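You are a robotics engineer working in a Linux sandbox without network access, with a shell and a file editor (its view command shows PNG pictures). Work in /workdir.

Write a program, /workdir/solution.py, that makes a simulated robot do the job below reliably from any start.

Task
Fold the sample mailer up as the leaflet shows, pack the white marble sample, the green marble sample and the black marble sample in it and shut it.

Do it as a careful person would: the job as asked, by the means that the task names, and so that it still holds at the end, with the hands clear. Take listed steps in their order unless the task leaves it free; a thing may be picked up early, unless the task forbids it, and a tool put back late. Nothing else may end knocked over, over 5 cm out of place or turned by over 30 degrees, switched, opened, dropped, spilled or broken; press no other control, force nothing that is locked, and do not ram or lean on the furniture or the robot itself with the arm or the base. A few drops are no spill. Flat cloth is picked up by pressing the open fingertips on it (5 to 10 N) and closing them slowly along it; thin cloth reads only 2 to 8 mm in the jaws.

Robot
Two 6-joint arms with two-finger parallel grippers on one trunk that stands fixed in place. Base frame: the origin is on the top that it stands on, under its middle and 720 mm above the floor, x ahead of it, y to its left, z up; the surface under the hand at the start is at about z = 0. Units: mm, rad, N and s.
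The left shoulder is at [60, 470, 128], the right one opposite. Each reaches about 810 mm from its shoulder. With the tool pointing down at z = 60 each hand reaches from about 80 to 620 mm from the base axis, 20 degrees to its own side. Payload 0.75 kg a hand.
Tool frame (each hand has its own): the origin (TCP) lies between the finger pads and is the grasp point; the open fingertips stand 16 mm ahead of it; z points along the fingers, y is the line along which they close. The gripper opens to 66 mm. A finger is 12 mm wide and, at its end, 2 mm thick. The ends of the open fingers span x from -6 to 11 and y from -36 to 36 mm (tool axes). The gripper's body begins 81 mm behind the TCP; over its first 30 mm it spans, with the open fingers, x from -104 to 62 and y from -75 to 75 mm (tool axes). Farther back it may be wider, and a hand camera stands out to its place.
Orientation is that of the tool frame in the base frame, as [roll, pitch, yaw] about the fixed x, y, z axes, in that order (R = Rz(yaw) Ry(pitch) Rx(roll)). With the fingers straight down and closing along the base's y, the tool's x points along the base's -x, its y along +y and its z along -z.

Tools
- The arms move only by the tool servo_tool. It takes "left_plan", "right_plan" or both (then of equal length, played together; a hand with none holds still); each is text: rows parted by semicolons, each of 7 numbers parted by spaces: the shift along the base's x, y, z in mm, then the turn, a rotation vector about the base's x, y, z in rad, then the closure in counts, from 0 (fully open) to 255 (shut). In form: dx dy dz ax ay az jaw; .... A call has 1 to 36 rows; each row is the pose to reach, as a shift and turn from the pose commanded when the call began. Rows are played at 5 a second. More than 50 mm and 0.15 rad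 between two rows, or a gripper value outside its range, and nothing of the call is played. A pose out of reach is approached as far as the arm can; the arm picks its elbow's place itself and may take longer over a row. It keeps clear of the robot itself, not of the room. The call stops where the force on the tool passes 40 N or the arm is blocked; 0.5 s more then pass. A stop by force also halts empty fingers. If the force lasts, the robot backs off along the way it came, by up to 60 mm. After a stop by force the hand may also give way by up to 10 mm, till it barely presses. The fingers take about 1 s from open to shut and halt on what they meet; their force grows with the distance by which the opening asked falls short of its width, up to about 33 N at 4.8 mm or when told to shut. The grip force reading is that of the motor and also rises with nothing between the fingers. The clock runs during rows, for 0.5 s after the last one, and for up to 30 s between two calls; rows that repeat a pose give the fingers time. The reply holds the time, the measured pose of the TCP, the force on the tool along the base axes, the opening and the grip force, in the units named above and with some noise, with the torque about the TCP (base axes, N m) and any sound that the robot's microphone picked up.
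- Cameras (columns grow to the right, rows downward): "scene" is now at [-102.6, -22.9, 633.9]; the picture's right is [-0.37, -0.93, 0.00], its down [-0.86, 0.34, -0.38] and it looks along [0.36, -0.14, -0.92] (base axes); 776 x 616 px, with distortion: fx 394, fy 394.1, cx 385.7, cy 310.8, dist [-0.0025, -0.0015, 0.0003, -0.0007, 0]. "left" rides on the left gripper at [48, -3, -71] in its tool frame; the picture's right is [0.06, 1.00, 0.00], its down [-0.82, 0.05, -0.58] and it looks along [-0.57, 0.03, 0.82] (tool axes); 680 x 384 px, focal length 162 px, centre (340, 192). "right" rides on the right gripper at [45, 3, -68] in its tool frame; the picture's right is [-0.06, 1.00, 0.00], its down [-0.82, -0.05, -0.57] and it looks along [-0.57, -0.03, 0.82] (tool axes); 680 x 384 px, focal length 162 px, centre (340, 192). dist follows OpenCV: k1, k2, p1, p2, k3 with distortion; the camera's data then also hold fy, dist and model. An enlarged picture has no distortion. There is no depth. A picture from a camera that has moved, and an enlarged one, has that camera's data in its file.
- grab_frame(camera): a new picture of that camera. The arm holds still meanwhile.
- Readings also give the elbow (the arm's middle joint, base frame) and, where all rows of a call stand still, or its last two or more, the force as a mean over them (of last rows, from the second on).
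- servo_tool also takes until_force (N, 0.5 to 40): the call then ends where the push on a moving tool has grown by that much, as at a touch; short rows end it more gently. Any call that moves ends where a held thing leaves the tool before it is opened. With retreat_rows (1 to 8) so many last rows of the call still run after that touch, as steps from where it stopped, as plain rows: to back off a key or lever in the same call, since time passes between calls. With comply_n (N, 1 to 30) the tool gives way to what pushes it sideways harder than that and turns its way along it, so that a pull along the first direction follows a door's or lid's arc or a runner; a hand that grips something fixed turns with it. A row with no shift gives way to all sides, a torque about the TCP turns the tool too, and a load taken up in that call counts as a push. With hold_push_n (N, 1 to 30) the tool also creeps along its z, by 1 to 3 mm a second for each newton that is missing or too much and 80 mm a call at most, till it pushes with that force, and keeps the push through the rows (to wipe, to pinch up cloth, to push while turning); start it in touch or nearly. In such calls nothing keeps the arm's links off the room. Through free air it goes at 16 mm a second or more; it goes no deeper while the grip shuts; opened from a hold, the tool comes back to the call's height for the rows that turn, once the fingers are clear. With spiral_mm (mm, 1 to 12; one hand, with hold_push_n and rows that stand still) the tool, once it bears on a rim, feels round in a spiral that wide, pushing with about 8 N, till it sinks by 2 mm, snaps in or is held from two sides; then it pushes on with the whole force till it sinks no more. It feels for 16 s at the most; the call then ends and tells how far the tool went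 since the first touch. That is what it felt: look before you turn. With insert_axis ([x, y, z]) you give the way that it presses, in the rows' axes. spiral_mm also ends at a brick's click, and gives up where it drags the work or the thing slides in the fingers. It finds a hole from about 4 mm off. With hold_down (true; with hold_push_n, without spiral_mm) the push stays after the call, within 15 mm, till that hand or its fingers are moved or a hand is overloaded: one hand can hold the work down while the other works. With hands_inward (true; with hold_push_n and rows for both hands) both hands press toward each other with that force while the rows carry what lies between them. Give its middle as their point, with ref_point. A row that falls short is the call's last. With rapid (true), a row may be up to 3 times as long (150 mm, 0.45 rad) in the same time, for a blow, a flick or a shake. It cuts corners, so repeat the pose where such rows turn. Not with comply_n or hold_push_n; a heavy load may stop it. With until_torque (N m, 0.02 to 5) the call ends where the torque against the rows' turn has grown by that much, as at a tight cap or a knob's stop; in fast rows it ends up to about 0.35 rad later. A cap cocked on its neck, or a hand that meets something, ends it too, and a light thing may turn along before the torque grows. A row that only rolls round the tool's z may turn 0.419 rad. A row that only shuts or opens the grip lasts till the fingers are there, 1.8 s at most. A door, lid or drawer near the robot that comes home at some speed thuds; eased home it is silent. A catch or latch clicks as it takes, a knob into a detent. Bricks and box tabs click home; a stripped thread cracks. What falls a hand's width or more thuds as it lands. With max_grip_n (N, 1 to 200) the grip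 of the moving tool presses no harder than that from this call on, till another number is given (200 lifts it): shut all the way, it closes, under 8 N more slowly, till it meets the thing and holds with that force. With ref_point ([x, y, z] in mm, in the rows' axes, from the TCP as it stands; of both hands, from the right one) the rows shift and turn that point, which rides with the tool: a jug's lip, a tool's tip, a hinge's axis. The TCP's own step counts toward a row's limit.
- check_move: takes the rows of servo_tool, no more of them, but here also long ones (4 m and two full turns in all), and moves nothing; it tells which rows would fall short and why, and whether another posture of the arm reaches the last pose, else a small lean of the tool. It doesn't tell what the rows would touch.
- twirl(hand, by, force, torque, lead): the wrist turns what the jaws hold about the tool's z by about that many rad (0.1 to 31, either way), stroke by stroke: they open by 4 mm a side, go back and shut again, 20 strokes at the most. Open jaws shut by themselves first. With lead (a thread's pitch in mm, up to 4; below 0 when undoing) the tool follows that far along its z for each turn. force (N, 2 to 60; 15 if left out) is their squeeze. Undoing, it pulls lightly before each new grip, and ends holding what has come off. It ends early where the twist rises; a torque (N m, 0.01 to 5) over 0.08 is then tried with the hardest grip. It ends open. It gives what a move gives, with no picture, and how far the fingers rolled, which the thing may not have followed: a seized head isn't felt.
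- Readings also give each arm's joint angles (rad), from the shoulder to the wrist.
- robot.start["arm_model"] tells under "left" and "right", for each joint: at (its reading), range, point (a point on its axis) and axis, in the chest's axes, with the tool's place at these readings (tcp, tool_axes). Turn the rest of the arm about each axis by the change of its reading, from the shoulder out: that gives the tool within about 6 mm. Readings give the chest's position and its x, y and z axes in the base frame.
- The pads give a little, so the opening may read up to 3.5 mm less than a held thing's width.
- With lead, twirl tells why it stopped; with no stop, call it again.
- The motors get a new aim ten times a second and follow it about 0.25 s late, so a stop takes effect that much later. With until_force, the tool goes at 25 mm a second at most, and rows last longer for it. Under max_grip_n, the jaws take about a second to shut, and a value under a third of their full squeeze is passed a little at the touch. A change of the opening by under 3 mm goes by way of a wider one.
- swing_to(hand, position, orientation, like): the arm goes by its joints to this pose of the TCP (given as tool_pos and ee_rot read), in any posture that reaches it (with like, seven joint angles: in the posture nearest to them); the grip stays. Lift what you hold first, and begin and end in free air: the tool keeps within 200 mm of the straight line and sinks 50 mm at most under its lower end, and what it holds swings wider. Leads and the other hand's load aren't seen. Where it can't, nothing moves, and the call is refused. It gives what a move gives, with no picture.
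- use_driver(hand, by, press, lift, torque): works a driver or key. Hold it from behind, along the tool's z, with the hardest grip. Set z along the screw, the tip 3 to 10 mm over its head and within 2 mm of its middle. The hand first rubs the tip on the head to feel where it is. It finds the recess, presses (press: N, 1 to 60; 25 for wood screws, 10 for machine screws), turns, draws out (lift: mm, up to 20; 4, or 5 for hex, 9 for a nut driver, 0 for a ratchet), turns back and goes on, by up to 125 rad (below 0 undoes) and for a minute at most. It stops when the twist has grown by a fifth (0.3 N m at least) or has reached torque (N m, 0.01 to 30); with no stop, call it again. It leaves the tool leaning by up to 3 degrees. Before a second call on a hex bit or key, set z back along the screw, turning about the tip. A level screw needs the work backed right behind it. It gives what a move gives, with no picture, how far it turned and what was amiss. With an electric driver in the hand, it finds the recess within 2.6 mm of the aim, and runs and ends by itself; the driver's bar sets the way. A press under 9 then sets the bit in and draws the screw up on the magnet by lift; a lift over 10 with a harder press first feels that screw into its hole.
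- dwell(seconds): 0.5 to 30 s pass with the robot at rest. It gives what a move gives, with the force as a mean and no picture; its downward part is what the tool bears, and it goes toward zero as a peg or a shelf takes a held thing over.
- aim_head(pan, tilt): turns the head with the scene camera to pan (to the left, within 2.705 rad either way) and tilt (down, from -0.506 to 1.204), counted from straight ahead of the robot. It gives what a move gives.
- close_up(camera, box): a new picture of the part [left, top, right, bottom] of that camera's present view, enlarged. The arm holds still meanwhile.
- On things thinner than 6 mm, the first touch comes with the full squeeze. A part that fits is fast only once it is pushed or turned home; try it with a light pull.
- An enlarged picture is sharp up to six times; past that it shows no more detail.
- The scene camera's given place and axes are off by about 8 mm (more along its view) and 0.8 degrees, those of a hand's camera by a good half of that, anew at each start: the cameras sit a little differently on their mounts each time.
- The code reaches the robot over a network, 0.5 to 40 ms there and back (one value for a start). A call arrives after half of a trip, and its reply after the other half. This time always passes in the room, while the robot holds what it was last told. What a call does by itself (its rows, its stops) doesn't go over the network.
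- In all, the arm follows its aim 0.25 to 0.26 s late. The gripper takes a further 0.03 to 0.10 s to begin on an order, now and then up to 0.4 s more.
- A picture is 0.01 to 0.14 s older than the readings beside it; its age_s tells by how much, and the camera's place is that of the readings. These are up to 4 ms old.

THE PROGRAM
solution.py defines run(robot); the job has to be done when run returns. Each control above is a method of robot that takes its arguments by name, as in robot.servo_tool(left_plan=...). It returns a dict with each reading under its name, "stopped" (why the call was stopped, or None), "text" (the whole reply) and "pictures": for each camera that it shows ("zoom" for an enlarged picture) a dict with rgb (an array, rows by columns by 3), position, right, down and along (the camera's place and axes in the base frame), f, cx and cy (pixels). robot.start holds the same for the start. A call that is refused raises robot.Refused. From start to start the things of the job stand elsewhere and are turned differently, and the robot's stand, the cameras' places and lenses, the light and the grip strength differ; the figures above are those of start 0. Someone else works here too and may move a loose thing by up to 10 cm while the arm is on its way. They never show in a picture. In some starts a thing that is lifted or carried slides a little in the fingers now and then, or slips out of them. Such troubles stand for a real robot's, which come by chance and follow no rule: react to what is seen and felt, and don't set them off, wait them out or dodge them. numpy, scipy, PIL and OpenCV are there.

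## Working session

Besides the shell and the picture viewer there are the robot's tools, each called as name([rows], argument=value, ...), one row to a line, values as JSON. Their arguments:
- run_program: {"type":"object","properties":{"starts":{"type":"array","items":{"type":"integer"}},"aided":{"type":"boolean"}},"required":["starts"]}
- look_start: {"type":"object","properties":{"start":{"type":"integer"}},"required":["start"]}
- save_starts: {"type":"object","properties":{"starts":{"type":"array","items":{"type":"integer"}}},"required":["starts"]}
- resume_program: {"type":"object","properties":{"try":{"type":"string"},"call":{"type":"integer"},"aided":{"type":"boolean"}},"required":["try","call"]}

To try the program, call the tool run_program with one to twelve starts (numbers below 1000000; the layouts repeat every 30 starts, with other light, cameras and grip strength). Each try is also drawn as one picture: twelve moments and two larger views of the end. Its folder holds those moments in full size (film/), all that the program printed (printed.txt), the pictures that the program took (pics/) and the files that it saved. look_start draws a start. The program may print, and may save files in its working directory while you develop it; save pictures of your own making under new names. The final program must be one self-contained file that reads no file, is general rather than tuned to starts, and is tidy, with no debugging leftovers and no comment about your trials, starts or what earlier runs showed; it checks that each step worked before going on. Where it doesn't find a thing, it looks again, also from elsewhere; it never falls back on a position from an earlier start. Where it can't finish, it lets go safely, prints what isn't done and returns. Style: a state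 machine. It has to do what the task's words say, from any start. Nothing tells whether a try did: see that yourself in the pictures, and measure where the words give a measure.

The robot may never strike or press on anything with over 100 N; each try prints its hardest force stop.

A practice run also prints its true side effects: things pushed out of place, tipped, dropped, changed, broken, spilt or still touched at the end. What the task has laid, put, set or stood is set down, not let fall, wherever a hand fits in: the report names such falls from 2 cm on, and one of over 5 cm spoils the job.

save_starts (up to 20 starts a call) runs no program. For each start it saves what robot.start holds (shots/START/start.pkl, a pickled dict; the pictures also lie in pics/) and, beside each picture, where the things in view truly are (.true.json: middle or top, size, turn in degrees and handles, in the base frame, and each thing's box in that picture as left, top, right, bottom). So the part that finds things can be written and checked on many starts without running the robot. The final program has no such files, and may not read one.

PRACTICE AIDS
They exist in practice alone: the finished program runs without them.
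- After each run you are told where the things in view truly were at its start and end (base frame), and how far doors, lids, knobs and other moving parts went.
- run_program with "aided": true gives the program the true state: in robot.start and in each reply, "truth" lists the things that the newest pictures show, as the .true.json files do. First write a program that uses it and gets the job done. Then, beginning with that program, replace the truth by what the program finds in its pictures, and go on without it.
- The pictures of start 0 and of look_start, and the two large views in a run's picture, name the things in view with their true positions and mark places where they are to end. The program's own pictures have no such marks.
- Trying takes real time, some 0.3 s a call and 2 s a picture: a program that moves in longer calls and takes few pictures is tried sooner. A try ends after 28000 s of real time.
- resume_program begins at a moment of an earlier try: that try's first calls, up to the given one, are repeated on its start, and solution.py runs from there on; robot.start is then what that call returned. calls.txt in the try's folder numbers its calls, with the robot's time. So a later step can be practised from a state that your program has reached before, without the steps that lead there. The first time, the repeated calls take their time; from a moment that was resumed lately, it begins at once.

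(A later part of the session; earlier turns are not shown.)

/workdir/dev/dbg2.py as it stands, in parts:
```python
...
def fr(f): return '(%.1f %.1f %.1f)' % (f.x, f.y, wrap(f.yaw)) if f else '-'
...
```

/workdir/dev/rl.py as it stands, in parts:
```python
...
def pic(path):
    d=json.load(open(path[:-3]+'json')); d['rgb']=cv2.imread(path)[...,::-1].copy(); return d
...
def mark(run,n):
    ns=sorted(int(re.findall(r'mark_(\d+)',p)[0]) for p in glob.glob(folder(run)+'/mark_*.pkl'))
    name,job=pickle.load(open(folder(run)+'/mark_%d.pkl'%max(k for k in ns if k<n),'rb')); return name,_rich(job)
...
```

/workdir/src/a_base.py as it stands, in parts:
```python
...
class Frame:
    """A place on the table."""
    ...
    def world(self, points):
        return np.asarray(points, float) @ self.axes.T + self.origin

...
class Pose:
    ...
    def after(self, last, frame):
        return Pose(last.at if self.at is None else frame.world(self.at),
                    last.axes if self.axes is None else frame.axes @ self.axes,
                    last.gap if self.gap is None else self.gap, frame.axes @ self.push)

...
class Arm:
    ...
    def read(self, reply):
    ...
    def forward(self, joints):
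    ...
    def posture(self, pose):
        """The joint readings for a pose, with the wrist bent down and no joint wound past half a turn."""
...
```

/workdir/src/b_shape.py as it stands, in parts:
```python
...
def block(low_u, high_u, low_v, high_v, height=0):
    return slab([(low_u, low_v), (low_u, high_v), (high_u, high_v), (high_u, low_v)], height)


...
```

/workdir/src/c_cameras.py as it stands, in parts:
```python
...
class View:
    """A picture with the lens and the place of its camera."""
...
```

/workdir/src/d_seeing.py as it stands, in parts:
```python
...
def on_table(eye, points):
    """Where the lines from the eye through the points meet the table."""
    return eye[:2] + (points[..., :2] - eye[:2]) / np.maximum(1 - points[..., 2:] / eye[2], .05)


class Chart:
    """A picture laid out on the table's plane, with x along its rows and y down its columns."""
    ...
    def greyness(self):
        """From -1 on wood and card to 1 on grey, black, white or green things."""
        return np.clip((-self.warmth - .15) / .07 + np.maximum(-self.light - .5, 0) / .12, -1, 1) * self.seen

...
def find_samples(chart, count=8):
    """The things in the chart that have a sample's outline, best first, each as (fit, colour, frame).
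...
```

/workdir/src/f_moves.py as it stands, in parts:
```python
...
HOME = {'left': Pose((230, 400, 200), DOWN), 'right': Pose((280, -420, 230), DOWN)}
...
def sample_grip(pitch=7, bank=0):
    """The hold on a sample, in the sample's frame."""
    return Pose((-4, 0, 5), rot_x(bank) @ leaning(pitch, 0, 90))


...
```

```bash
cd /workdir; cat src/b_shape.py src/c_cameras.py
```

```text
# ---------------------------------------------------------------- the mailer's shape

CARD = 3.
WALL_U, WALL_V, LID_U, TUCK_U = 56.6, 88.3, 114.6, 224.2
EAR_V, WING_V, TOP_V, INNER_V, EDGE_V, FRONT_U = 85., 77., 146.3, 153.3, 210.5, -114.8
EAR = [(112.3, 85.8), (110.4, 113.4), (96.7, 138.4), (63.5, 138.4), (59.6, 134.3), (59.6, 85.8)]
WING = [(217.3, 77.8), (200.3, 126.6), (163.7, 126.6), (148, 117), (138, 109.5), (129, 101.5), (122.5, 93),
        (118.5, 85), (117, 77.8)]
TUCK = [(275.3, 50.5), (273.5, 58.8), (268.8, 66), (261, 71), (252.5, 72.7), (TUCK_U, 72.7)]
INNER = [(53.5, INNER_V), (50.3, EDGE_V), (40.7, EDGE_V), (39, 213.3), (20.5, 213.3), (18.8, EDGE_V)]
FRONT = [(FRONT_U, 85.8), (FRONT_U, 10.8), (-109.5, 9.3), (-105.6, 5.4)]


def mirror_u(points):
    return [(-u, v) for u, v in points[::-1]]


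def mirror_v(points):
    return [(u, -v) for u, v in points[::-1]]


def both_v(points):
    return points + mirror_v(points)


SIDE_FLAP = [(WALL_U, WALL_V), (58, 95), (58, 147.8), (53.8, 147.8)] + INNER
OUTLINE = np.array(both_v(TUCK + [(TUCK_U, 77.8)] + WING + [(LID_U, 77.8), (LID_U, 85.8)] + EAR + SIDE_FLAP
                          + mirror_u(SIDE_FLAP) + mirror_u(EAR) + FRONT))
SLOTS = [np.array([(a, c), (a, d), (b, d), (b, c)]) for a, b in ((17.8, 41.7), (-41.7, -17.8))
         for c, d in ((80, 84.7), (-84.7, -80))]


def rim(polygon, spacing, shortest=9., outward=1):
    """Points along a polygon's sides, with the sides' outward normals."""
    polygon = np.asarray(polygon, float)
    following = np.roll(polygon, -1, 0)
    sense = outward * np.sign(np.sum(polygon[:, 0] * following[:, 1] - polygon[:, 1] * following[:, 0]))
    points, normals = [], []
    for a, b in zip(polygon, following):
        length = norm(b - a)
        if length >= shortest:
            along, count = (b - a) / length, max(1, int((length - 3) / spacing))
            points += [a + along * (1.5 + (k + .5) / count * (length - 3)) for k in range(count)]
            normals += [sense * vec(along[1], -along[0])] * count
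    return np.array(points), np.array(normals)


def flat_edges():
    """Points and normals of the edges at which the flat blank shows against the table."""
    points, normals = rim(OUTLINE, 4)
    seen = (np.abs(np.abs(points[:, 0]) - 58.8) > 2) | (np.abs(points[:, 1]) > 140)
    parts = [(points[seen], normals[seen])] + [rim(slot, 4, 4, -1) for slot in SLOTS]
    points, normals = (np.vstack(part) for part in zip(*parts))
    return np.c_[points, np.full(len(points), CARD)], np.c_[normals, np.zeros(len(points))]


FLAT_EDGES = flat_edges()


def panel_table():
    """For each panel: its parent, a point of its crease, the way it points when flat, and its outline."""
    panels = {
        'base': (None, (0, 0), (1, 0), both_v([(WALL_U, WALL_V), (-WALL_U, WALL_V)])),
        'front': ('base', (-WALL_U, 0), (-1, 0), both_v([(-WALL_U, 85.8), (FRONT_U, 85.8)])),
        'back': ('base', (WALL_U, 0), (1, 0), both_v([(LID_U, 85.8), (WALL_U, 85.8)])),
        'lid': ('back', (LID_U, 0), (1, 0), both_v([(TUCK_U, 77.8), (LID_U, 77.8)])),
        'tuck': ('lid', (TUCK_U, 0), (1, 0), both_v(TUCK))}
    for hand, side in SIDE.items():
        for name, parent, crease, outline in (
                ('front ear', 'front', EAR_V, mirror_u(EAR)), ('back ear', 'back', EAR_V, EAR),
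                ('wing', 'lid', WING_V, WING),
                ('outer', 'base', WALL_V, [(58, WALL_V), (58, TOP_V), (-58, TOP_V), (-58, WALL_V)]),
                ('top', hand + ' outer', TOP_V, [(54, TOP_V), (54, INNER_V), (-54, INNER_V), (-54, TOP_V)]),
                ('inner', hand + ' top', INNER_V, INNER[:2] + mirror_u(INNER[:2]))):
            panels[hand + ' ' + name] = parent, (0, side * crease), (0, side), [(u, side * v) for u, v in outline]
    return panels


def slab(outline, height):
    return np.array([(u, v, z) for u, v in outline for z in (0, height)], float)


def block(low_u, high_u, low_v, high_v, height=0):
    return slab([(low_u, low_v), (low_u, high_v), (high_u, high_v), (high_u, low_v)], height)


PANELS = panel_table()
SLABS = {name: slab(panel[3], CARD) for name, panel in PANELS.items()}
SAMPLE = block(-35, 35, -17.5, 17.5, 16)
SAMPLE_RIM = slab(rim(SAMPLE[::2, :2], 4)[0], 0)[::2]


class Mailer:
    """The mailer's place and the angles of its creases."""

    def __init__(self, frame, angles=None):
        self.frame, self.angles = frame, dict(angles or dict.fromkeys(list(PANELS)[1:], 0.))

    def solids(self):
        """The corners of each panel in the table's frame."""
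        placed = {'base': (self.frame.axes, self.frame.origin)}
        for name, angle in self.angles.items():
            parent, crease, way, _ = PANELS[name]
            axes, offset = placed[parent]
            step, pivot = turn(np.radians(angle) * vec(way[1], -way[0], 0)), vec(*crease, CARD / 2)
            placed[name] = axes @ step, axes @ (pivot - step @ pivot) + offset
        return [SLABS[name] @ axes.T + offset for name, (axes, offset) in placed.items()]

    def changed(self, names, step):
        """The mailer moved by the step's first three values, with the named creases turned by the others."""
        turned = {name: self.angles[name] + change for name, change in zip(names, step[3:])}
        return Mailer(self.frame.moved(step[:3]), {**self.angles, **turned})


# ---------------------------------------------------------------- pictures

class View:
    """A picture with the lens and the place of its camera."""

    def __init__(self, picture, at=None, axes=None):
        self.picture, self.rgb = picture, picture['rgb']
        self.at = vec(*picture['position']) if at is None else at
        if axes is None:
            axes = Rotation.from_matrix(np.array([picture['right'], picture['down'], picture['along']]).T).as_matrix()
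        self.axes = axes
        self.focal = vec(picture['f'], picture.get('fy', picture['f']))
        self.centre = vec(picture['cx'], picture['cy'])

    def pixels(self, points):
        seen = (np.asarray(points, float) - self.at) @ self.axes
        flat = seen[..., :2] / np.maximum(seen[..., 2:], 1e-3)
        if self.picture.get('dist') is not None:
            k1, k2, p1, p2, k3 = self.picture['dist']
            a, b, r = flat[..., :1], flat[..., 1:], np.minimum((flat ** 2).sum(-1, keepdims=True), 2.5)
            flat = flat * (1 + k1 * r + k2 * r ** 2 + k3 * r ** 3) + np.concatenate(
                [2 * p1 * a * b + p2 * (r + 2 * a * a), p1 * (r + 2 * b * b) + 2 * p2 * a * b], -1)
        return flat * self.focal + self.centre

    def inside(self, pixels, margin=3):
        return ((pixels > margin) & (pixels < vec(*self.rgb.shape[1::-1]) - margin)).all(-1)

    def moved(self, step):
        """The same picture from a camera shifted (mm) and turned (mrad) by the step."""
        return View(self.picture, self.at + step[:3], turn(step[3:] * 1e-3) @ self.axes)

    def carried(self, old, new):
        """The same picture from a camera that stands to the new frame as this one does to the old."""
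        return View(self.picture, new.world(old.local(self.at)), new.axes @ old.axes.T @ self.axes)


def sample(image, pixels):
    """The image's values at the pixels."""
    pixels = np.asarray(pixels, np.float32)
    grid = pixels.reshape(-1, pixels.shape[-2], 2) - .5
    values = cv2.remap(image, grid[..., 0], grid[..., 1], cv2.INTER_LINEAR, borderMode=cv2.BORDER_REPLICATE)
    return values.reshape(pixels.shape[:-1] + image.shape[2:])


def cardness(rgb):
    """High on the card, lower on the wooden table."""
    colours = rgb.astype(np.float32)
    return cv2.GaussianBlur(1.3 * colours[..., 1] - colours[..., 2], (0, 0), .7)


def edge_normals(view, points, normals, tangents):
    """Where edge points lie in the picture, with the edges' directions and outward normals there."""
    pixels = view.pixels(points)
    along = view.pixels(points + .5 * tangents) - pixels
    along /= np.linalg.norm(along, axis=1)[:, None] + 1e-9
    across = np.c_[along[:, 1], -along[:, 0]]
    across *= np.sign(((view.pixels(points + .5 * normals) - pixels) * across).sum(1) + 1e-12)[:, None]
    return pixels, along, across


def peaks(response, offsets, reach):
    """For each row, the offset and the height of the strongest response near the middle."""
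    best = np.clip((response * np.exp(-.5 * (offsets / (.9 * reach)) ** 2)).argmax(1), 1, len(offsets) - 2)
    before, top, after = (response[np.arange(len(best)), best + k] for k in (-1, 0, 1))
    fine = np.clip(.5 * (before - after) / np.minimum(before - 2 * top + after, -1e-6), -1, 1)
    return offsets[best] + .5 * fine, top


def place_camera(view, blank, reaches=(22, 12, 6, 3, 2, 2)):
    """Fit a camera's place to the flat blank's edges. Returns the view and how many edge points agree."""
    points, normals = blank.world(FLAT_EDGES[0]), FLAT_EDGES[1] @ blank.axes.T
    image = cardness(view.rgb)
    bright = view.rgb.max(-1)
    hidden = cv2.dilate((bright < .42 * np.percentile(bright, 90)).astype(np.uint8), np.ones((5, 5))).astype(np.float32)
    for reach in reaches:
        pixels, along, across = edge_normals(view, points, normals, np.cross(normals, [0, 0, 1.]))
        offsets = np.arange(-reach - 1, reach + 1.01, .5)
        line = pixels[:, None] + offsets[:, None] * across[:, None]
        profile = sum(sample(image, line + k * along[:, None]) for k in (-1, 0, 1)) / 3
        offset, height = peaks(profile[:, :-4] - profile[:, 4:], offsets[2:-2], reach)
        found = pixels + offset[:, None] * across
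        good = (view.inside(pixels) & ((points - view.at) @ view.axes[:, 2] > 20) & (height > 5)
                & (sample(hidden, found) < .01))
        if good.sum() < 20:
            return view, 0
        for k in range(6):
            now = view.pixels(points[good])
            miss = ((found[good] - now) * across[good]).sum(1)
            slopes = np.stack([((view.moved(.01 * unit).pixels(points[good]) - now) * across[good]).sum(1) / .01
                               for unit in np.eye(6)], 1)
            scale = max(.35, reach / 4 * .75 ** k)
            weighted = slopes.T / (1 + (miss / scale) ** 2) ** (2 if k else 1)
            view = view.moved(np.linalg.solve(weighted @ slopes + 1e-3 * scale ** 2 * np.eye(6), weighted @ miss))
    return view, int((np.abs(miss) < .7).sum())


def level_camera(view, blank, reaches):
    """Fit height and tilt of the camera, and the blank's place, taking the camera's x, y and heading as given."""
    fitted, agree = place_camera(view, blank, reaches)
    yaw = np.degrees(turn_of(view.axes @ fitted.axes.T)[2])
    old, new = Frame(*fitted.at[:2]), Frame(*view.at[:2], yaw)
    return fitted.carried(old, new), Frame(*new.world(old.local(blank.origin))[:2], blank.yaw + yaw), agree


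def hand_view(arm, picture):
    """A hand camera's picture at the camera's calibrated place."""
    given = View(picture)
    at, axes = (given.at - arm.read_at) @ arm.read_axes, arm.read_axes.T @ given.axes
    return View(picture, arm.at + arm.axes @ (at + arm.mount[:3] - vec(0, 0, TIP_AHEAD)),
                arm.axes @ turn(arm.mount[3:]) @ axes)


def sighting(arm, given, fitted):
    """The linear equations that one located picture gives for joint errors, arm shift and camera mount."""
    at, axes, jacobian = arm.forward(arm.joints)
    jacobian[:3] += np.cross(jacobian[3:].T, given.at - at).T
    zero = np.zeros((3, 3))
    slopes = np.hstack([jacobian, np.vstack([np.eye(3), zero]), np.block([[axes, zero], [zero, axes]])])
    weights = vec(1, 1, 1, 200, 200, 200)
    return slopes * weights[:, None], np.r_[fitted.at - given.at, turn_of(fitted.axes @ given.axes.T)] * weights


def calibrate(arm, sightings):
    """Solve the sightings for the arm's errors. Returns the typical miss in mm."""
    slopes, seen = (np.concatenate(part) for part in zip(*sightings))
    spread = vec(.02, .02, .02, .03, .03, .03, 10, 10, 1.5, 3, 3, 3, .006, .006, .006)
    weights = np.ones(len(seen))
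    for _ in range(6):
        weighted = slopes.T * weights
        errors = np.linalg.solve(weighted @ slopes + np.diag(.5 / spread ** 2), weighted @ seen)
        miss = seen - slopes @ errors
        weights = 1 / (1 + (miss / 1.2) ** 2)
    arm.joint_error, arm.shift, arm.mount = errors[:6], errors[6:9], errors[9:]
    arm.correct()
    return 1.48 * float(np.median(np.abs(miss)))
```

```bash
cd /workdir; cat src/d_seeing.py src/e_room.py; cat dev/rl.py; cat dev/r1.py
```

```text
# ---------------------------------------------------------------- finding things

def on_table(eye, points):
    """Where the lines from the eye through the points meet the table."""
    return eye[:2] + (points[..., :2] - eye[:2]) / np.maximum(1 - points[..., 2:] / eye[2], .05)


class Chart:
    """A picture laid out on the table's plane, with x along its rows and y down its columns."""

    def __init__(self, view, low, high, scale, wood=None):
        self.eye, self.low, self.scale = view.at, vec(*low), scale
        x, y = np.meshgrid(*(np.arange(a, b, scale) for a, b in zip(low, high)))
        self.places = np.dstack([x, y, 0 * x])
        pixels = view.pixels(self.places)
        self.seen = view.inside(pixels, 1) & ((self.places - view.at) @ view.axes[:, 2] > 10)
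        self.rgb = sample(view.rgb.astype(np.float32), pixels)
        red, green, blue = cv2.split(cv2.GaussianBlur(np.log(self.rgb + 4), (0, 0), .8))
        tints = np.dstack([red - blue, green - (red + blue) / 2, red])
        self.wood = self.wood_among(tints[self.seen]) if wood is None else wood
        self.warmth, self.greenness, self.light = np.moveaxis(tints - self.wood, 2, 0).astype(np.float32)

    @staticmethod
    def wood_among(tints):
        """The commonest warm tint."""
        warm = tints[tints[:, 0] > np.percentile(tints[:, 0], 90) - .25]
        wood = np.median(warm[warm[:, 1] < np.median(warm[:, 1])], 0)
        for _ in range(4):
            wood = np.median(warm[(np.abs(warm - wood)[:, :2] < (.09, .035)).all(1)], 0)
        return wood

    def greyness(self):
        """From -1 on wood and card to 1 on grey, black, white or green things."""
        return np.clip((-self.warmth - .15) / .07 + np.maximum(-self.light - .5, 0) / .12, -1, 1) * self.seen

    def card(self):
        """From -1 on wood and on white things to 1 on card; 0 where the robot or a dark thing hides the table."""
        card = np.clip((.15 * self.warmth + self.greenness - .029) / .017, -1, 1)
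        grey = np.clip(self.greyness(), 0, 1)
        return (card * (1 - grey) - grey * (self.light > .15)).astype(np.float32) * self.seen

    def cells(self, points):
        """Where the points show in the chart."""
        return (on_table(self.eye, points) - self.low) / self.scale

    def cover(self, solids):
        """The part of the chart that convex solids cover."""
        mask = np.zeros(self.seen.shape, np.uint8)
        for corners in solids:
            cv2.fillConvexPoly(mask, cv2.convexHull(np.round(16 * self.cells(corners)).astype(np.int32)), 1, shift=4)
        return mask

    def total(self, evidence, solids):
        """The evidence summed over what the solids cover, in square millimetres."""
        mask = self.cover(solids)
        return cv2.mean(evidence, mask)[0] * cv2.countNonZero(mask) * self.scale ** 2

    def sweep(self, evidence, solids, about):
        """For each cell, the evidence summed over what the solids would cover if `about` were moved there."""
        mask = self.cover(solids)
        anchor = np.round(self.cells(about)).astype(int)
        left, top, width, height = cv2.boundingRect(np.vstack([cv2.findNonZero(mask)[:, 0], anchor]).astype(np.int32))
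        return self.scale ** 2 * cv2.filter2D(evidence, -1, mask[top:top + height, left:left + width].astype(np.float32),
                                              anchor=(int(anchor[0] - left), int(anchor[1] - top)),
                                              borderType=cv2.BORDER_CONSTANT)


def climb(score, spread, rounds):
    """The step from zero at which the score is highest, found by an evolution strategy."""
    random = np.random.default_rng(0)
    step, scatter = np.zeros(len(spread)), np.diag(np.square(spread, dtype=float))
    for _ in range(rounds):
        tries = random.multivariate_normal(np.zeros(len(step)), scatter, 14)
        tries = np.vstack([tries, -tries])
        best = tries[np.argsort([-score(step + each) for each in tries])[:7]]
        step, scatter = step + best.mean(0), .68 * scatter + .32 * best.T @ best / len(best)
    return step


def search_mailer(chart, mailer, yaws):
    """The mailer, folded as it is, at the place in the whole chart that it fits best."""
    evidence, middle = chart.card(), chart.places.mean((0, 1))
    best = -np.inf, None
    for yaw in yaws:
        sums = chart.sweep(evidence, Mailer(Frame(*middle[:2], yaw), mailer.angles).solids(), middle)
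        cell = np.unravel_index(sums.argmax(), sums.shape)
        best = max(best, (sums[cell], Frame(*chart.places[cell][:2], yaw)), key=lambda found: found[0])
    return Mailer(best[1], mailer.angles)


def fit_mailer(chart, mailer, creases, spread=3.):
    """Fit the mailer's place and its creases, each named with the angles between which it may stand.

    Returns the mailer and the area of it that lies where the chart shows bare table.
    """
    evidence, names = chart.card(), list(creases)

    def score(step):
        return chart.total(evidence, mailer.changed(names, step).solids()) - 1.5 * np.abs(step[3:]).sum()

    for rounds in (10, 26):
        for k, (name, (low, high)) in enumerate(creases.items()):
            steps = np.outer(np.r_[0, np.arange(low, high + 1, 4) - mailer.angles[name]], np.eye(3 + len(names))[3 + k])
            mailer = mailer.changed(names, max(steps, key=score))
        mailer = mailer.changed(names, climb(score, [spread, spread, spread / 3] + [2.5] * len(names), rounds))
        spread = 1.5
    bare = (cv2.GaussianBlur(evidence, (0, 0), 1.5) < -.5) & (chart.greyness() < 0) & (chart.cover(mailer.solids()) > 0)
    return mailer, cv2.countNonZero(cv2.erode(bare.astype(np.uint8), np.ones((3, 3)))) * chart.scale ** 2


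def colour_of(chart, frame):
    """Which of the three samples lies at the frame."""
    mask = chart.cover([frame.world(SAMPLE * (.92, .85, 1))]) > 0
    if np.percentile(chart.greenness[mask], 65) > .085:
        return 'green'
    return 'white' if np.percentile(chart.light[mask], 30) > -.25 else 'black'


def find_samples(chart, count=8):
    """The things in the chart that have a sample's outline, best first, each as (fit, colour, frame).

    The fit is 1 for a grey outline with clear table all round it, and 0 where the two look alike.
    """
    evidence, middle = chart.greyness() + ~chart.seen * np.float32(.5), chart.places.mean((0, 1))
    halo = SAMPLE * (42 / 35, 24.5 / 17.5, 1)

    def contrast(measure, frame):
        inner, outer = (measure([frame.world(solid)]) for solid in (SAMPLE, halo))
        area, whole = (chart.cover([frame.world(solid)]).sum() * chart.scale ** 2 + 1e-6 for solid in (SAMPLE, halo))
        return (inner / area - (outer - inner) / (whole - area + 1e-6)) / 2

    def fit(frame):
        return contrast(lambda solids: chart.total(evidence, solids), frame)

    yaws = np.arange(0, 180, 12)
    fits = np.array([contrast(lambda solids: chart.sweep(evidence, solids, middle), Frame(*middle[:2], yaw))
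                     for yaw in yaws])
    best, found = fits.max(0), []
    for _ in range(count):
        cell = np.unravel_index(best.argmax(), best.shape)
        if best[cell] < .35:
            break
        best[np.linalg.norm(chart.places - chart.places[cell], axis=2) < 38] = 0
        frame = Frame(*chart.places[cell][:2], yaws[fits[:, cell[0], cell[1]].argmax()])
        frame = frame.moved(climb(lambda step: fit(frame.moved(step)), [3, 3, 5], 14))
        found.append((fit(frame), colour_of(chart, frame), frame))
    return sorted(found, key=lambda each: -each[0])


class Eyes:
    """The cameras, with what has been learnt about the scene camera's mount."""
    PANS, TILT = (0, -.35, .35), 1.1
    TABLE = (-200, -640), (620, 440)

    def __init__(self, body):
        self.body, self.shift, self.twist = body, np.zeros(3), np.eye(3)
        self.view = self.wood = self.pan = None

    def scene_view(self, picture):
        given = View(picture)
        return View(picture, given.at + given.axes @ self.shift, given.axes @ self.twist)

    def overview(self, pan=0):
        """A chart of the whole table."""
        if pan != self.pan:
            self.body.call('aim_head', pan=pan, tilt=self.TILT)
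        self.pan, self.view = pan, self.scene_view(self.body.picture('scene'))
        chart = Chart(self.view, *self.TABLE, 4)
        self.wood = chart.wood
        return chart

    def close_view(self, points, pan=0):
        """An enlarged picture of the part of the scene in which the points lie."""
        if pan != self.pan:
            self.overview(pan)
        size, pixels = vec(*self.view.rgb.shape[1::-1]) - 1, self.view.pixels(points)
        half = size * min(.5, (np.ptp(pixels, axis=0) / size).max() / 2 + .015)
        middle = np.clip((pixels.min(0) + pixels.max(0)) / 2, half, size - half)
        reply = self.body.call('close_up', camera='scene', box=[int(x) for x in (*(middle - half), *(middle + half))])
        return self.scene_view(reply['pictures']['zoom'])

    def close_chart(self, points, scale, pan=0):
        view = self.close_view(points, pan)
        flat = on_table(view.at, points)
        return Chart(view, flat.min(0) - 10, flat.max(0) + 10, scale, self.wood)

    def hand_chart(self, hand, points, scale):
        view = hand_view(self.body.arms[hand], self.body.picture(hand))
        flat = on_table(view.at, points)
        return Chart(view, flat.min(0), flat.max(0), scale)

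    def level(self, blank):
        """Learn the scene camera's height and tilt from the flat blank. Returns the blank's place."""
        view = self.close_view(blank.world(slab(1.1 * OUTLINE, CARD)))
        fitted, blank, agree = level_camera(view, blank, (22, 12, 6, 3, 2, 2))
        if agree < 120:
            raise Failed('the edges of the blank are not to be seen')
        given = View(view.picture)
        self.shift, self.twist = (fitted.at - given.at) @ given.axes, given.axes.T @ fitted.axes
        self.view = self.scene_view(self.view.picture)
        return blank

    def grey_area(self, corners):
        """How many square millimetres within the corners show marble rather than card or wood."""
        chart = self.close_chart(corners, 1.5)
        return chart.total((chart.warmth < -.12).astype(np.float32), [corners])

    def samples(self, colours):
        """Where the samples of these colours lie. Those not seen at once are sought with the head turned."""
        found = {}
        for pan in self.PANS:
            for fit, colour, frame in find_samples(self.close_chart(block(-70, 590, -300, 380), 2, pan), 10):
                if fit > .74 and colour in colours:
                    found.setdefault(colour, frame)
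            if len(found) == len(colours):
                return found
        raise Failed('the %s sample is not to be seen' % ' and the '.join(set(colours) - set(found)))


# ---------------------------------------------------------------- room on the table

POLE, MOUNT = 30., 190.
HAND_CORNERS = np.array([(x, y, -97) for x in (-30, 30) for y in (-75, -35, 0, 35, 75)]
                        + [(x, y, -100) for x in (-104, -70, 62) for y in (-25, 25)] + [(0, 0, -WRIST_BEHIND)], float)
GRIPS = np.array([(u, side * v, 0) for side in (1, -1) for u, v in (
    (0, 182), (0, 117), (-30, 55), (30, 55), (40, 0), (85, 60), (-85, 60), (150, 50), (195, 50), (178, 100),
    (250, 40), (85, 112), (-85, 112))], float)


def lattice(low_u, high_u, low_v, high_v):
    return [(u, v, 0) for u in np.linspace(low_u, high_u, 2 + (high_u - low_u) // 25)
            for v in np.linspace(low_v, high_v, 2 + (high_v - low_v) // 25)]


BLANK_RIM = slab(rim(OUTLINE, 20, 5)[0], 0)[::2]
ROOM_FOR_WALLS = np.vstack([BLANK_RIM, lattice(280, 420, 0, 60)])
ROOM_FOR_SIDES = np.array(lattice(-60, 60, -215, 215) + lattice(-60, 0, 215, 350) + lattice(60, 160, -200, 130))


class Room:
    """How far each place on the table is from the things that have no part in the job."""

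    def __init__(self, chart, solids, arms):
        self.low, self.scale = chart.low, chart.scale
        own = cv2.dilate(chart.cover(solids), np.ones((9, 9))) > 0
        for arm in arms.values():
            own |= np.linalg.norm(chart.places[..., :2] - arm.points[0][:2], axis=2) < MOUNT
        x, y = chart.places[..., 0], chart.places[..., 1]
        own |= (x < -25) | (y < -480) | (x < 70) & (y < 170)
        taken = ((chart.greyness() > 0) | (chart.card() > 0) | ~chart.seen) & ~own
        taken = cv2.morphologyEx(taken.astype(np.uint8), cv2.MORPH_OPEN, np.ones((3, 3)))
        taken = cv2.morphologyEx(taken, cv2.MORPH_CLOSE, np.ones((5, 5)))
        outside, inside = (cv2.distanceTransform(mask, cv2.DIST_L2, 5) for mask in (1 - taken, taken))
        self.distance = (outside - inside) * chart.scale

    def clearance(self, points):
        cells = np.round((points[..., :2] - self.low) / self.scale).astype(int)
        cells = np.clip(cells, 0, np.array(self.distance.shape[::-1]) - 1)
        return self.distance[cells[..., 1], cells[..., 0]]

    def crowding(self, points, margin=12):
        """By how much the points come nearer to other things than the margin."""
        return max(0., margin - float(self.clearance(points).min()))

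    def place_for(self, points, wish, shifts):
        """The place near the wished one at which the points are clear of other things."""
        steps = [vec(x, y, yaw) for x in shifts[0] for y in shifts[1] for yaw in shifts[2]]
        return wish.moved(min(steps, key=lambda step: 8 * self.crowding(wish.moved(step).world(points))
                              + norm(step * (1, 1, 3))))

    def parking(self):
        """Three free places for the samples, side by side and left of where the mailer is folded."""
        spots = [Frame(x, 266, 90) for x in (-2, 58, 118)]
        return [self.place_for(SAMPLE * (1, 1.6, 0), spot, ([0], range(-16, 25, 8), [0])) for spot in spots]

    def middle(self, others):
        """A free place between the arms, away from the other places given."""
        spots = [Frame(x, y) for x in range(200, 301, 25) for y in range(-10, 91, 25)]
        return max(spots, key=lambda spot: min(110, self.clearance(spot.origin),
                                               *(norm(spot.origin - other.origin) for other in others))
                   - .1 * norm(spot.origin - (230, 40, 0)))

    def strain(self, arm, pose):
        """0 for a pose that the arm takes with ease; more near its joints' ends, the robot's pole or other things."""
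        joints = arm.posture(pose)
        at, axes, _ = arm.forward(joints + arm.joint_error)
        miss = norm(at + arm.shift + TIP_AHEAD * axes[:, 2] - pose.at)
        spare = min((joints - arm.range[:, 0]).min(), (arm.range[:, 1] - joints).min())
        stretch = norm((pose.at - WRIST_BEHIND * pose.axes[:, 2] - arm.points[0])[:2])
        corners = pose.at + HAND_CORNERS @ pose.axes.T
        from_pole = np.linalg.norm(corners[:, :2], axis=1).min() - POLE
        return (10 * max(0, miss - 2) + 150 * max(0, .3 - spare) + max(0, stretch - 550) + max(0, 35 - from_pole)
                + .25 * self.crowding(corners, 0))

    def way_for_blank(self, arms, start, goal):
        """The next place to slide the blank to: the goal, or one from which it gets there past other things."""
        def cost(stops):
            legs = list(zip(stops, stops[1:]))
            if not all(grips_for(arms, *leg) for leg in legs):
                return np.inf
            swept = np.array([frame.world(BLANK_RIM) for leg in legs for frame in between(*leg, 8)[1:]])
            turned_alone = sum(abs(a.step_to(b)[2]) for a, b in legs if len(grips_for(arms, a, b)) < 2)
            return 10 * self.crowding(swept) + 5 * turned_alone + sum(60 + norm(a.step_to(b) * (1, 1, 2)) for a, b in legs)

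        ways = [[start, goal]] + [[start, Frame(x, y, start.yaw + share * start.step_to(goal)[2]), goal]
                                  for x in range(60, 261, 40) for y in range(-170, 1, 40) for share in (0, .35, .7)
                                  if not start.near(Frame(x, y), 35) or share]
        return min(ways, key=cost)[1]


def between(start, goal, steps):
    return [start.moved(share * start.step_to(goal)) for share in np.linspace(0, 1, steps + 1)]


def grips_for(arms, start, goal):
    """Where on the flat blank each hand should press to slide it: two hands if they can, else the right one."""
    ways = np.array([frame.world(GRIPS) for frame in between(start, goal, 4)])[..., :2]
    usable = {}
    for hand, arm in arms.items():
        shoulder = arm.points[0][:2]
        reach = np.linalg.norm(ways - shoulder, axis=-1)
        nearest = np.clip((shoulder - ways) @ shoulder / reach ** 2, 0, 1)[..., None] * (ways - shoulder) + shoulder
        usable[hand] = np.flatnonzero(((reach > 230) & (reach < 570) & (np.linalg.norm(nearest, axis=-1) > 105)
                                       & (np.linalg.norm(ways, axis=-1) > 135) & (ways[..., 0] > -30)).all(0))
    lefts, rights = (ways[..., 1][:, usable[hand]] for hand in HANDS)
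    apart = (lefts[:, :, None] - rights[:, None, :]).min(0)
    if (apart > 190).any():
        left, right = np.unravel_index(np.where(apart > 190, np.abs(apart - 260), np.inf).argmin(), apart.shape)
        return {'left': GRIPS[usable['left'][left]], 'right': GRIPS[usable['right'][right]]}
    central = [grip for grip in GRIPS[usable['right']] if norm(grip - (40, 0, 0)) < 130]
    return {'right': min(central, key=lambda grip: norm(grip - (40, 0, 0)))} if central else {}
# replay helpers: load(run) gives marks and pictures by call number
import pickle,json,glob,time,sys,re
for f in ('a_base','b_shape','c_cameras','d_seeing','e_room','f_moves','g_job'): exec(open(f'/workdir/src/{f}.py').read())
np.set_printoptions(precision=1,suppress=True)
def _rich(o):
    if isinstance(o, tuple) and len(o) == 3 and isinstance(o[0], str) and o[0] == '@':
        x = object.__new__(globals()[o[1]]); x.__dict__.update(_rich(o[2])); return x
    if isinstance(o, dict): return {k: _rich(v) for k, v in o.items()}
    if isinstance(o, list): return [_rich(v) for v in o]
    if isinstance(o, tuple): return tuple(_rich(v) for v in o)
    return o
def folder(run): return glob.glob('/workdir/runs/%s*'%run)[0]
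def pic(path):
    d=json.load(open(path[:-3]+'json')); d['rgb']=cv2.imread(path)[...,::-1].copy(); return d
def zooms(run):
    calls=[int(l.split()[0]) for l in open(folder(run)+'/calls.txt') if 'close_up' in l]
    files=sorted(glob.glob(folder(run)+'/pics/*_zoom.png'),key=lambda p:int(p.split('/')[-1].split('_')[0]))
    return dict(zip(calls[-len(files):],files)) if len(files)<=len(calls) else None
def mark(run,n):
    ns=sorted(int(re.findall(r'mark_(\d+)',p)[0]) for p in glob.glob(folder(run)+'/mark_*.pkl'))
    name,job=pickle.load(open(folder(run)+'/mark_%d.pkl'%max(k for k in ns if k<n),'rb')); return name,_rich(job)
def chart_at(run,n):
    name,job=mark(run,n); v=job.eyes.scene_view(pic(zooms(run)[n])); m=job.mailer
    flat=on_table(v.at,np.vstack([m.frame.world(block(-150,290,-235,235)),*m.solids()]))
    return Chart(v,flat.min(0)-10,flat.max(0)+10,1.25,job.eyes.wood),job
def show(c,m=None):
    e=((c.card()+1)*127).astype(np.uint8); im=np.hstack([c.rgb[...,::-1].astype(np.uint8)*c.seen[...,None],cv2.cvtColor(e,cv2.COLOR_GRAY2BGR)])
    if m: cv2.drawContours(im,cv2.findContours(c.cover(m.solids()),cv2.RETR_LIST,cv2.CHAIN_APPROX_NONE)[0],-1,(0,0,255),1,offset=(e.shape[1],0))
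    return im
WATCH = {'roll_side': (('left', 'right'), 'fw bw row rwt riw low lwt liw'), 'wait': 1}
```

```bash
cd /workdir; dev/T 059_start85 57 80 200; ls runs/059_start85/pics | grep png | head -30; grep -n "grab_frame\|close_up" runs/059_start85/calls.txt | head -24 | cut -c1-80; cat dev/mont.py
```

```text
#57 t80 clear_table:1380 close_up
#58 t88 pick:1295<park:1352<clear_table:1383 | r [247.8 159.6 86] e[1.8 -0.7 -0.2] F[-1 -3 -1] g57.3
#59 t90 pick:1295<park:1352<clear_table:1383 | r [238.3 188 62.6] e[0.9 0.5 -0.2] F[-0 -1 1] g57.3
#60 t90 look_closely:1286<pick:1296<park:1352<clear_table:1383 grab_frame
#61 t96 pick:1298<park:1352<clear_table:1383 | r [320.5 -57.8 215.3] e[-0.7 -0.2 -0.7] F[2 1 1] g57.3
#62 t97 pick:1298<park:1352<clear_table:1383 | r [333.1 -95.6 230] e[-0.8 0.4 -0.5] F[-0 1 -2] g57.3
#63 t97 pick:1299<park:1352<clear_table:1383 close_up
#64 t100 let_go:1227 | r [345.7 -123.7 229.5] e[0.6 -0.9 0.7] F[-0 -0 -1] g65.7
#65 t101 let_go:1227 | r [345.7 -123.7 289.5] e[0.1 0.4 -1] F[0 -1 -2] g65.7
#66 t102 let_go:1227 | r [345.8 -123.3 288.5] e[1.8 0.1 0.4] F[1 1 3] g65.7
#67 t104 let_go:1227 | r [333.1 -95.6 230] e[0.7 0.5 -0.6] F[0 0 -0] g65.7
#69 t105 clear_table:1380 close_up
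#70 t112 pick:1295<park:1352<clear_table:1383 | r [247.8 159.7 86] e[1.2 -0 -0.3] F[-1 -4 -0] g58.2
#71 t114 pick:1295<park:1352<clear_table:1383 | r [238.3 188.1 62.6] e[1.2 0.1 -0.1] F[-1 0 2] g58.2
#72 t114 look_closely:1286<pick:1296<park:1352<clear_table:1383 grab_frame
#73 t115 pick:1302<park:1352<clear_table:1383 | r [247.2 186.8 31] e[-1.1 0.6 0.7] F[-0 -0 1] g58.2
#74 t115 look_closely:1286<pick:1303<park:1352<clear_table:1383 grab_frame
#75 t116 let_go:1227 | r [246.1 187.5 31.7] e[0.3 -0.4 -0.5] F[1 -2 0] g66.3
#76 t117 let_go:1227 | r [239.2 185.2 91.3] e[1.5 0.2 -0.6] F[0 0 -1] g66.3
#77 t118 let_go:1227 | r [240.7 185.3 130] e[-0.2 -0.9 -0.8] F[-0 -0 -2] g66.3
#78 t124 let_go:1227 | r [323.9 -67.6 223] e[-1.2 0.3 -0.1] F[1 2 1] g66.3
#79 t126 let_go:1227 | r [333.1 -95.6 230] e[-1.1 0.8 0] F[2 2 1] g66.3
000_left.png
000_right.png
000_scene.png
004_scene.png
005_zoom.png
006_zoom.png
007_zoom.png
010_left.png
012_left.png
036_zoom.png
040_left.png
042_left.png
068_zoom.png
072_right.png
076_zoom.png
083_zoom.png
087_right.png
089_right.png
097_zoom.png
101_right.png
103_right.png
111_zoom.png
115_right.png
117_right.png
125_zoom.png
129_right.png
131_right.png
139_zoom.png
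143_right.png
145_right.png
4:4 3.8 s grab_frame
5:5 4.1 s close_up
6:6 4.8 s close_up
7:7 6.2 s close_up
9:9 11.6 s grab_frame
11:11 13.0 s grab_frame
31:31 39.5 s close_up
34:34 50.1 s grab_frame
36:36 51.5 s grab_frame
57:57 80.1 s close_up
60:60 89.5 s grab_frame
63:63 97.4 s close_up
69:69 104.6 s close_up
72:72 113.7 s grab_frame
74:74 115.0 s grab_frame
81:81 126.5 s close_up
84:84 135.8 s grab_frame
86:86 137.1 s grab_frame
93:93 148.8 s close_up
96:96 158.1 s grab_frame
98:98 159.5 s grab_frame
105:105 171.1 s close_up
108:108 180.4 s grab_frame
110:110 181.8 s grab_frame
import sys,glob,cv2,numpy as np
# usage: mont.py cols scale files...
cols=int(sys.argv[1]); sc=float(sys.argv[2]); ims=[]
for f in sys.argv[3:]:
    im=cv2.imread(f)
    if ims and 0: pass
    im=cv2.resize(im,None,fx=sc,fy=sc,interpolation=cv2.INTER_AREA)
    cv2.putText(im,f.split('/')[-1][:-4],(4,16),0,.55,(0,0,255),2); ims.append(im)
H=max(i.shape[0] for i in ims);W=max(i.shape[1] for i in ims)
ims=[cv2.copyMakeBorder(i,0,H-i.shape[0],0,W-i.shape[1],0) for i in ims]
while len(ims)%cols: ims.append(ims[0]*0)
cv2.imwrite('/workdir/view/a.png',np.vstack([np.hstack(ims[k:k+cols]) for k in range(0,len(ims),cols)]))
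```

```bash
cd /workdir; p=runs/059_start85/pics; python3 dev/mont.py 2 0.9 $p/072_right.png $p/089_right.png $p/068_zoom.png $p/040_left.png
```

```text
(no output)
```

View /workdir/view/a.png

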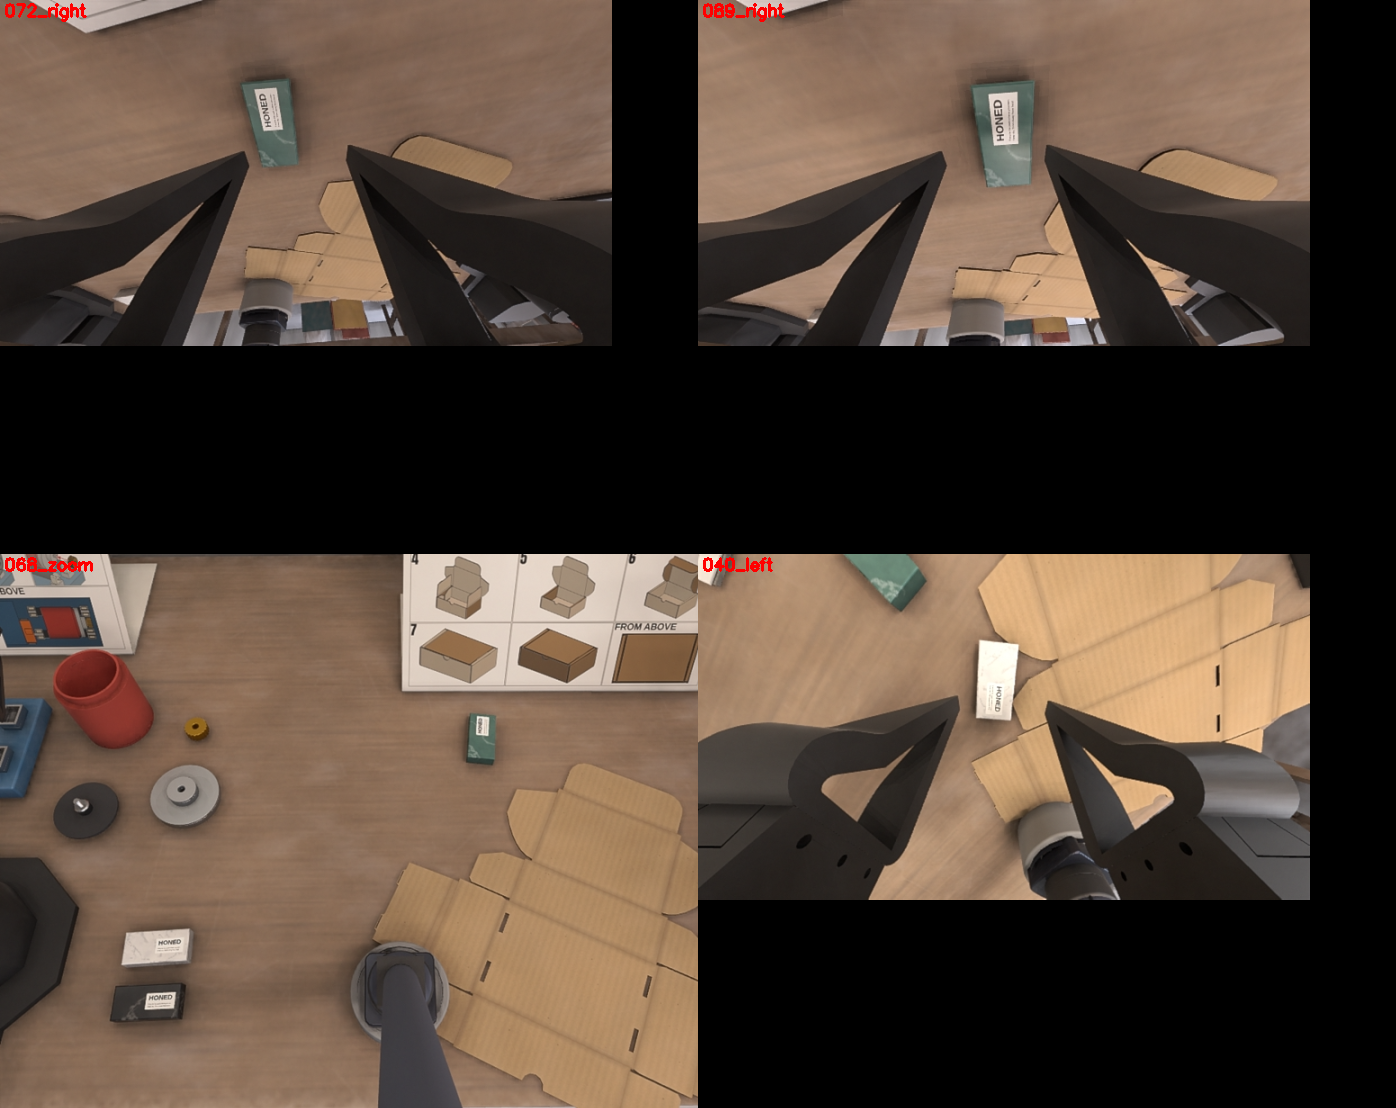

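```bash
cd /workdir/dev; cat > t85.py <<'E'
exec(open('rl.py').read())
ims=[]
for f,c in (('072_right',(325,-124)),('089_right',(325,-124)),('101_right',(325,-124)),('103_right',(325,-124))):
    v=View(pic('/workdir/runs/059_start85/pics/%s.png'%f))
    pts=Frame(*c).world(block(-85,85,-85,85)); flat=on_table(v.at,pts)
    ch=Chart(v,flat.min(0),flat.max(0),1.5)
    print(f,v.at,ch.wood*100,[(round(a,2),b,round(fr.x),round(fr.y),round(fr.yaw)) for a,b,fr in find_samples(ch,5)])
    g=((ch.greyness()+1)*127).astype(np.uint8)
    w=np.clip((ch.warmth+.5)*255,0,255).astype(np.uint8)
    im=np.hstack([ch.rgb[...,::-1].astype(np.uint8),cv2.cvtColor(g,8),cv2.cvtColor(w,8)])
    ims.append(cv2.resize(im,(900,300)))
cv2.imwrite('/workdir/view/a.png',np.vstack(ims))
E
python3 t85.py
```

```text
072_right [ 351.1 -130.   156.2] [ 40.8  -2.7 485.5] [(np.float64(0.81), 'black', 258, -187, 13), (np.float64(0.65), 'green', 325, -93, -2), (np.float64(0.41), 'black', 350, -106, 86)]
089_right [ 356.7 -102.3  125.8] [ 39.8  -2.3 498.3] [(np.float64(0.67), 'black', 276, -166, 65), (np.float64(0.57), 'green', 331, -97, 176), (np.float64(0.41), 'green', 302, -109, 87)]
101_right [350.8 -98.9 156.1] [ 39.8  -2.1 500.7] [(np.float64(0.85), 'black', 262, -164, 64), (np.float64(0.63), 'green', 325, -96, -5), (np.float64(0.62), 'green', 331, -97, 175)]
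103_right [ 365.9 -103.   124.8] [ 39.6  -2.4 499.1] [(np.float64(0.59), 'green', 320, -97, 175), (np.float64(0.58), 'black', 284, -155, 15), (np.float64(0.4), 'green', 349, -88, 83)]
```

View /workdir/view/a.png

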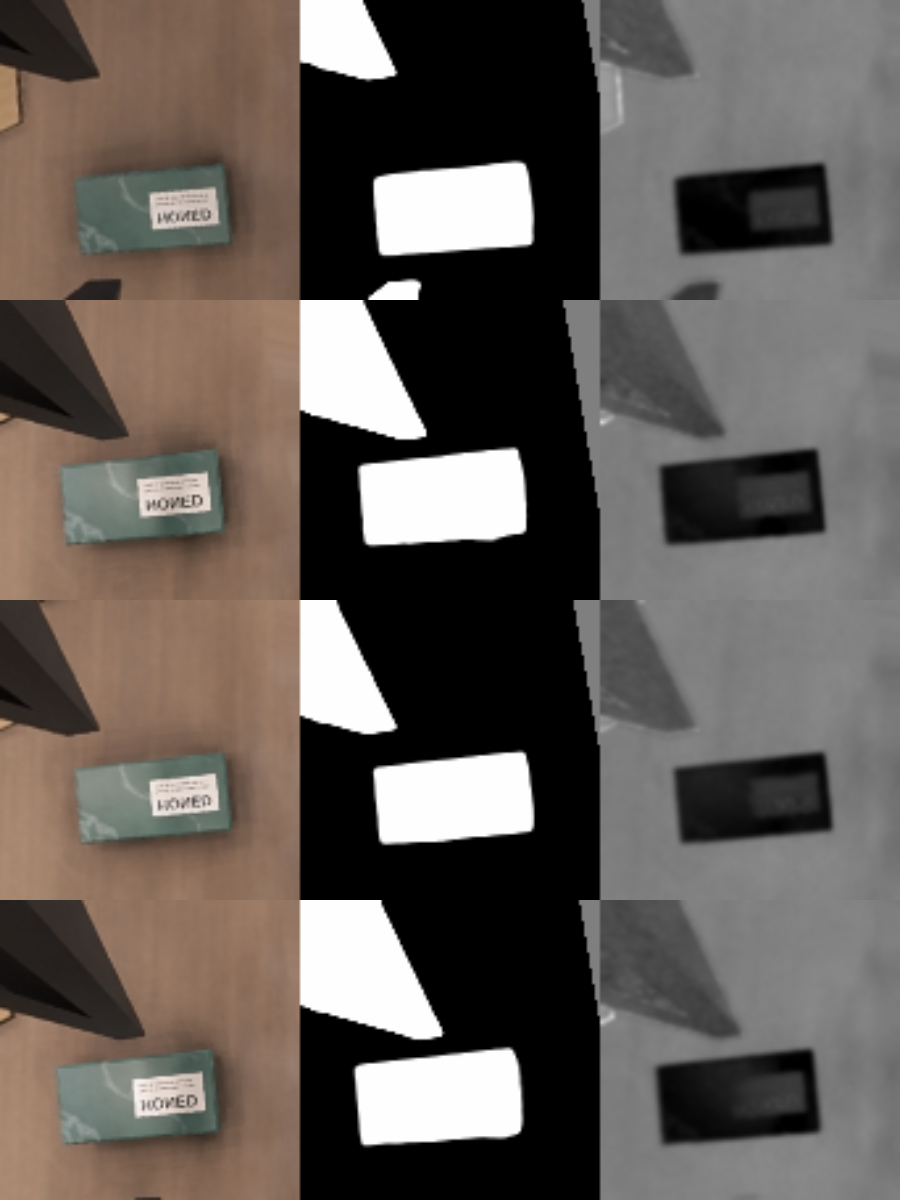

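```bash
cd /workdir/dev; cat > tz.py <<'E'
exec(open('rl.py').read())
import copy
for d in sorted(glob.glob('/workdir/runs/05[6-9]_*')):
    run=d.split('/')[-1]
    try: name,job=mark(run,100000)
    except Exception as e: continue
    if len(job.calibrated)<2: continue
    out=[]
    for hand,places in (('left',[(120,40,0),(330,-100,0),(330,120,0),(230,40,0),(190,170,90),(58,266,90)]),('right',[(190,-110,0),(330,-120,0),(450,-100,0),(230,40,0)])):
        arm=job.arms[hand]; row=[]
        for p in places:
            pose=sample_grip().after(HOME[hand],Frame(*p)); j=arm.posture(pose)
            a,ax,_=arm.forward(j); b,bx,_=arm.forward(j+arm.joint_error)
            row.append(b[2]+arm.shift[2]-a[2])
        out.append(np.round(row).astype(int))
    print(run,*out)
E
python3 tz.py | awk '!s[substr($1,5)]++'
```

```text
Traceback (most recent call last):
  File "/workdir/dev/tz.py", line 10, in <module>
    arm=job.arms[hand]; row=[]
        ^^^^^^^^
AttributeError: 'Job' object has no attribute 'arms'
```

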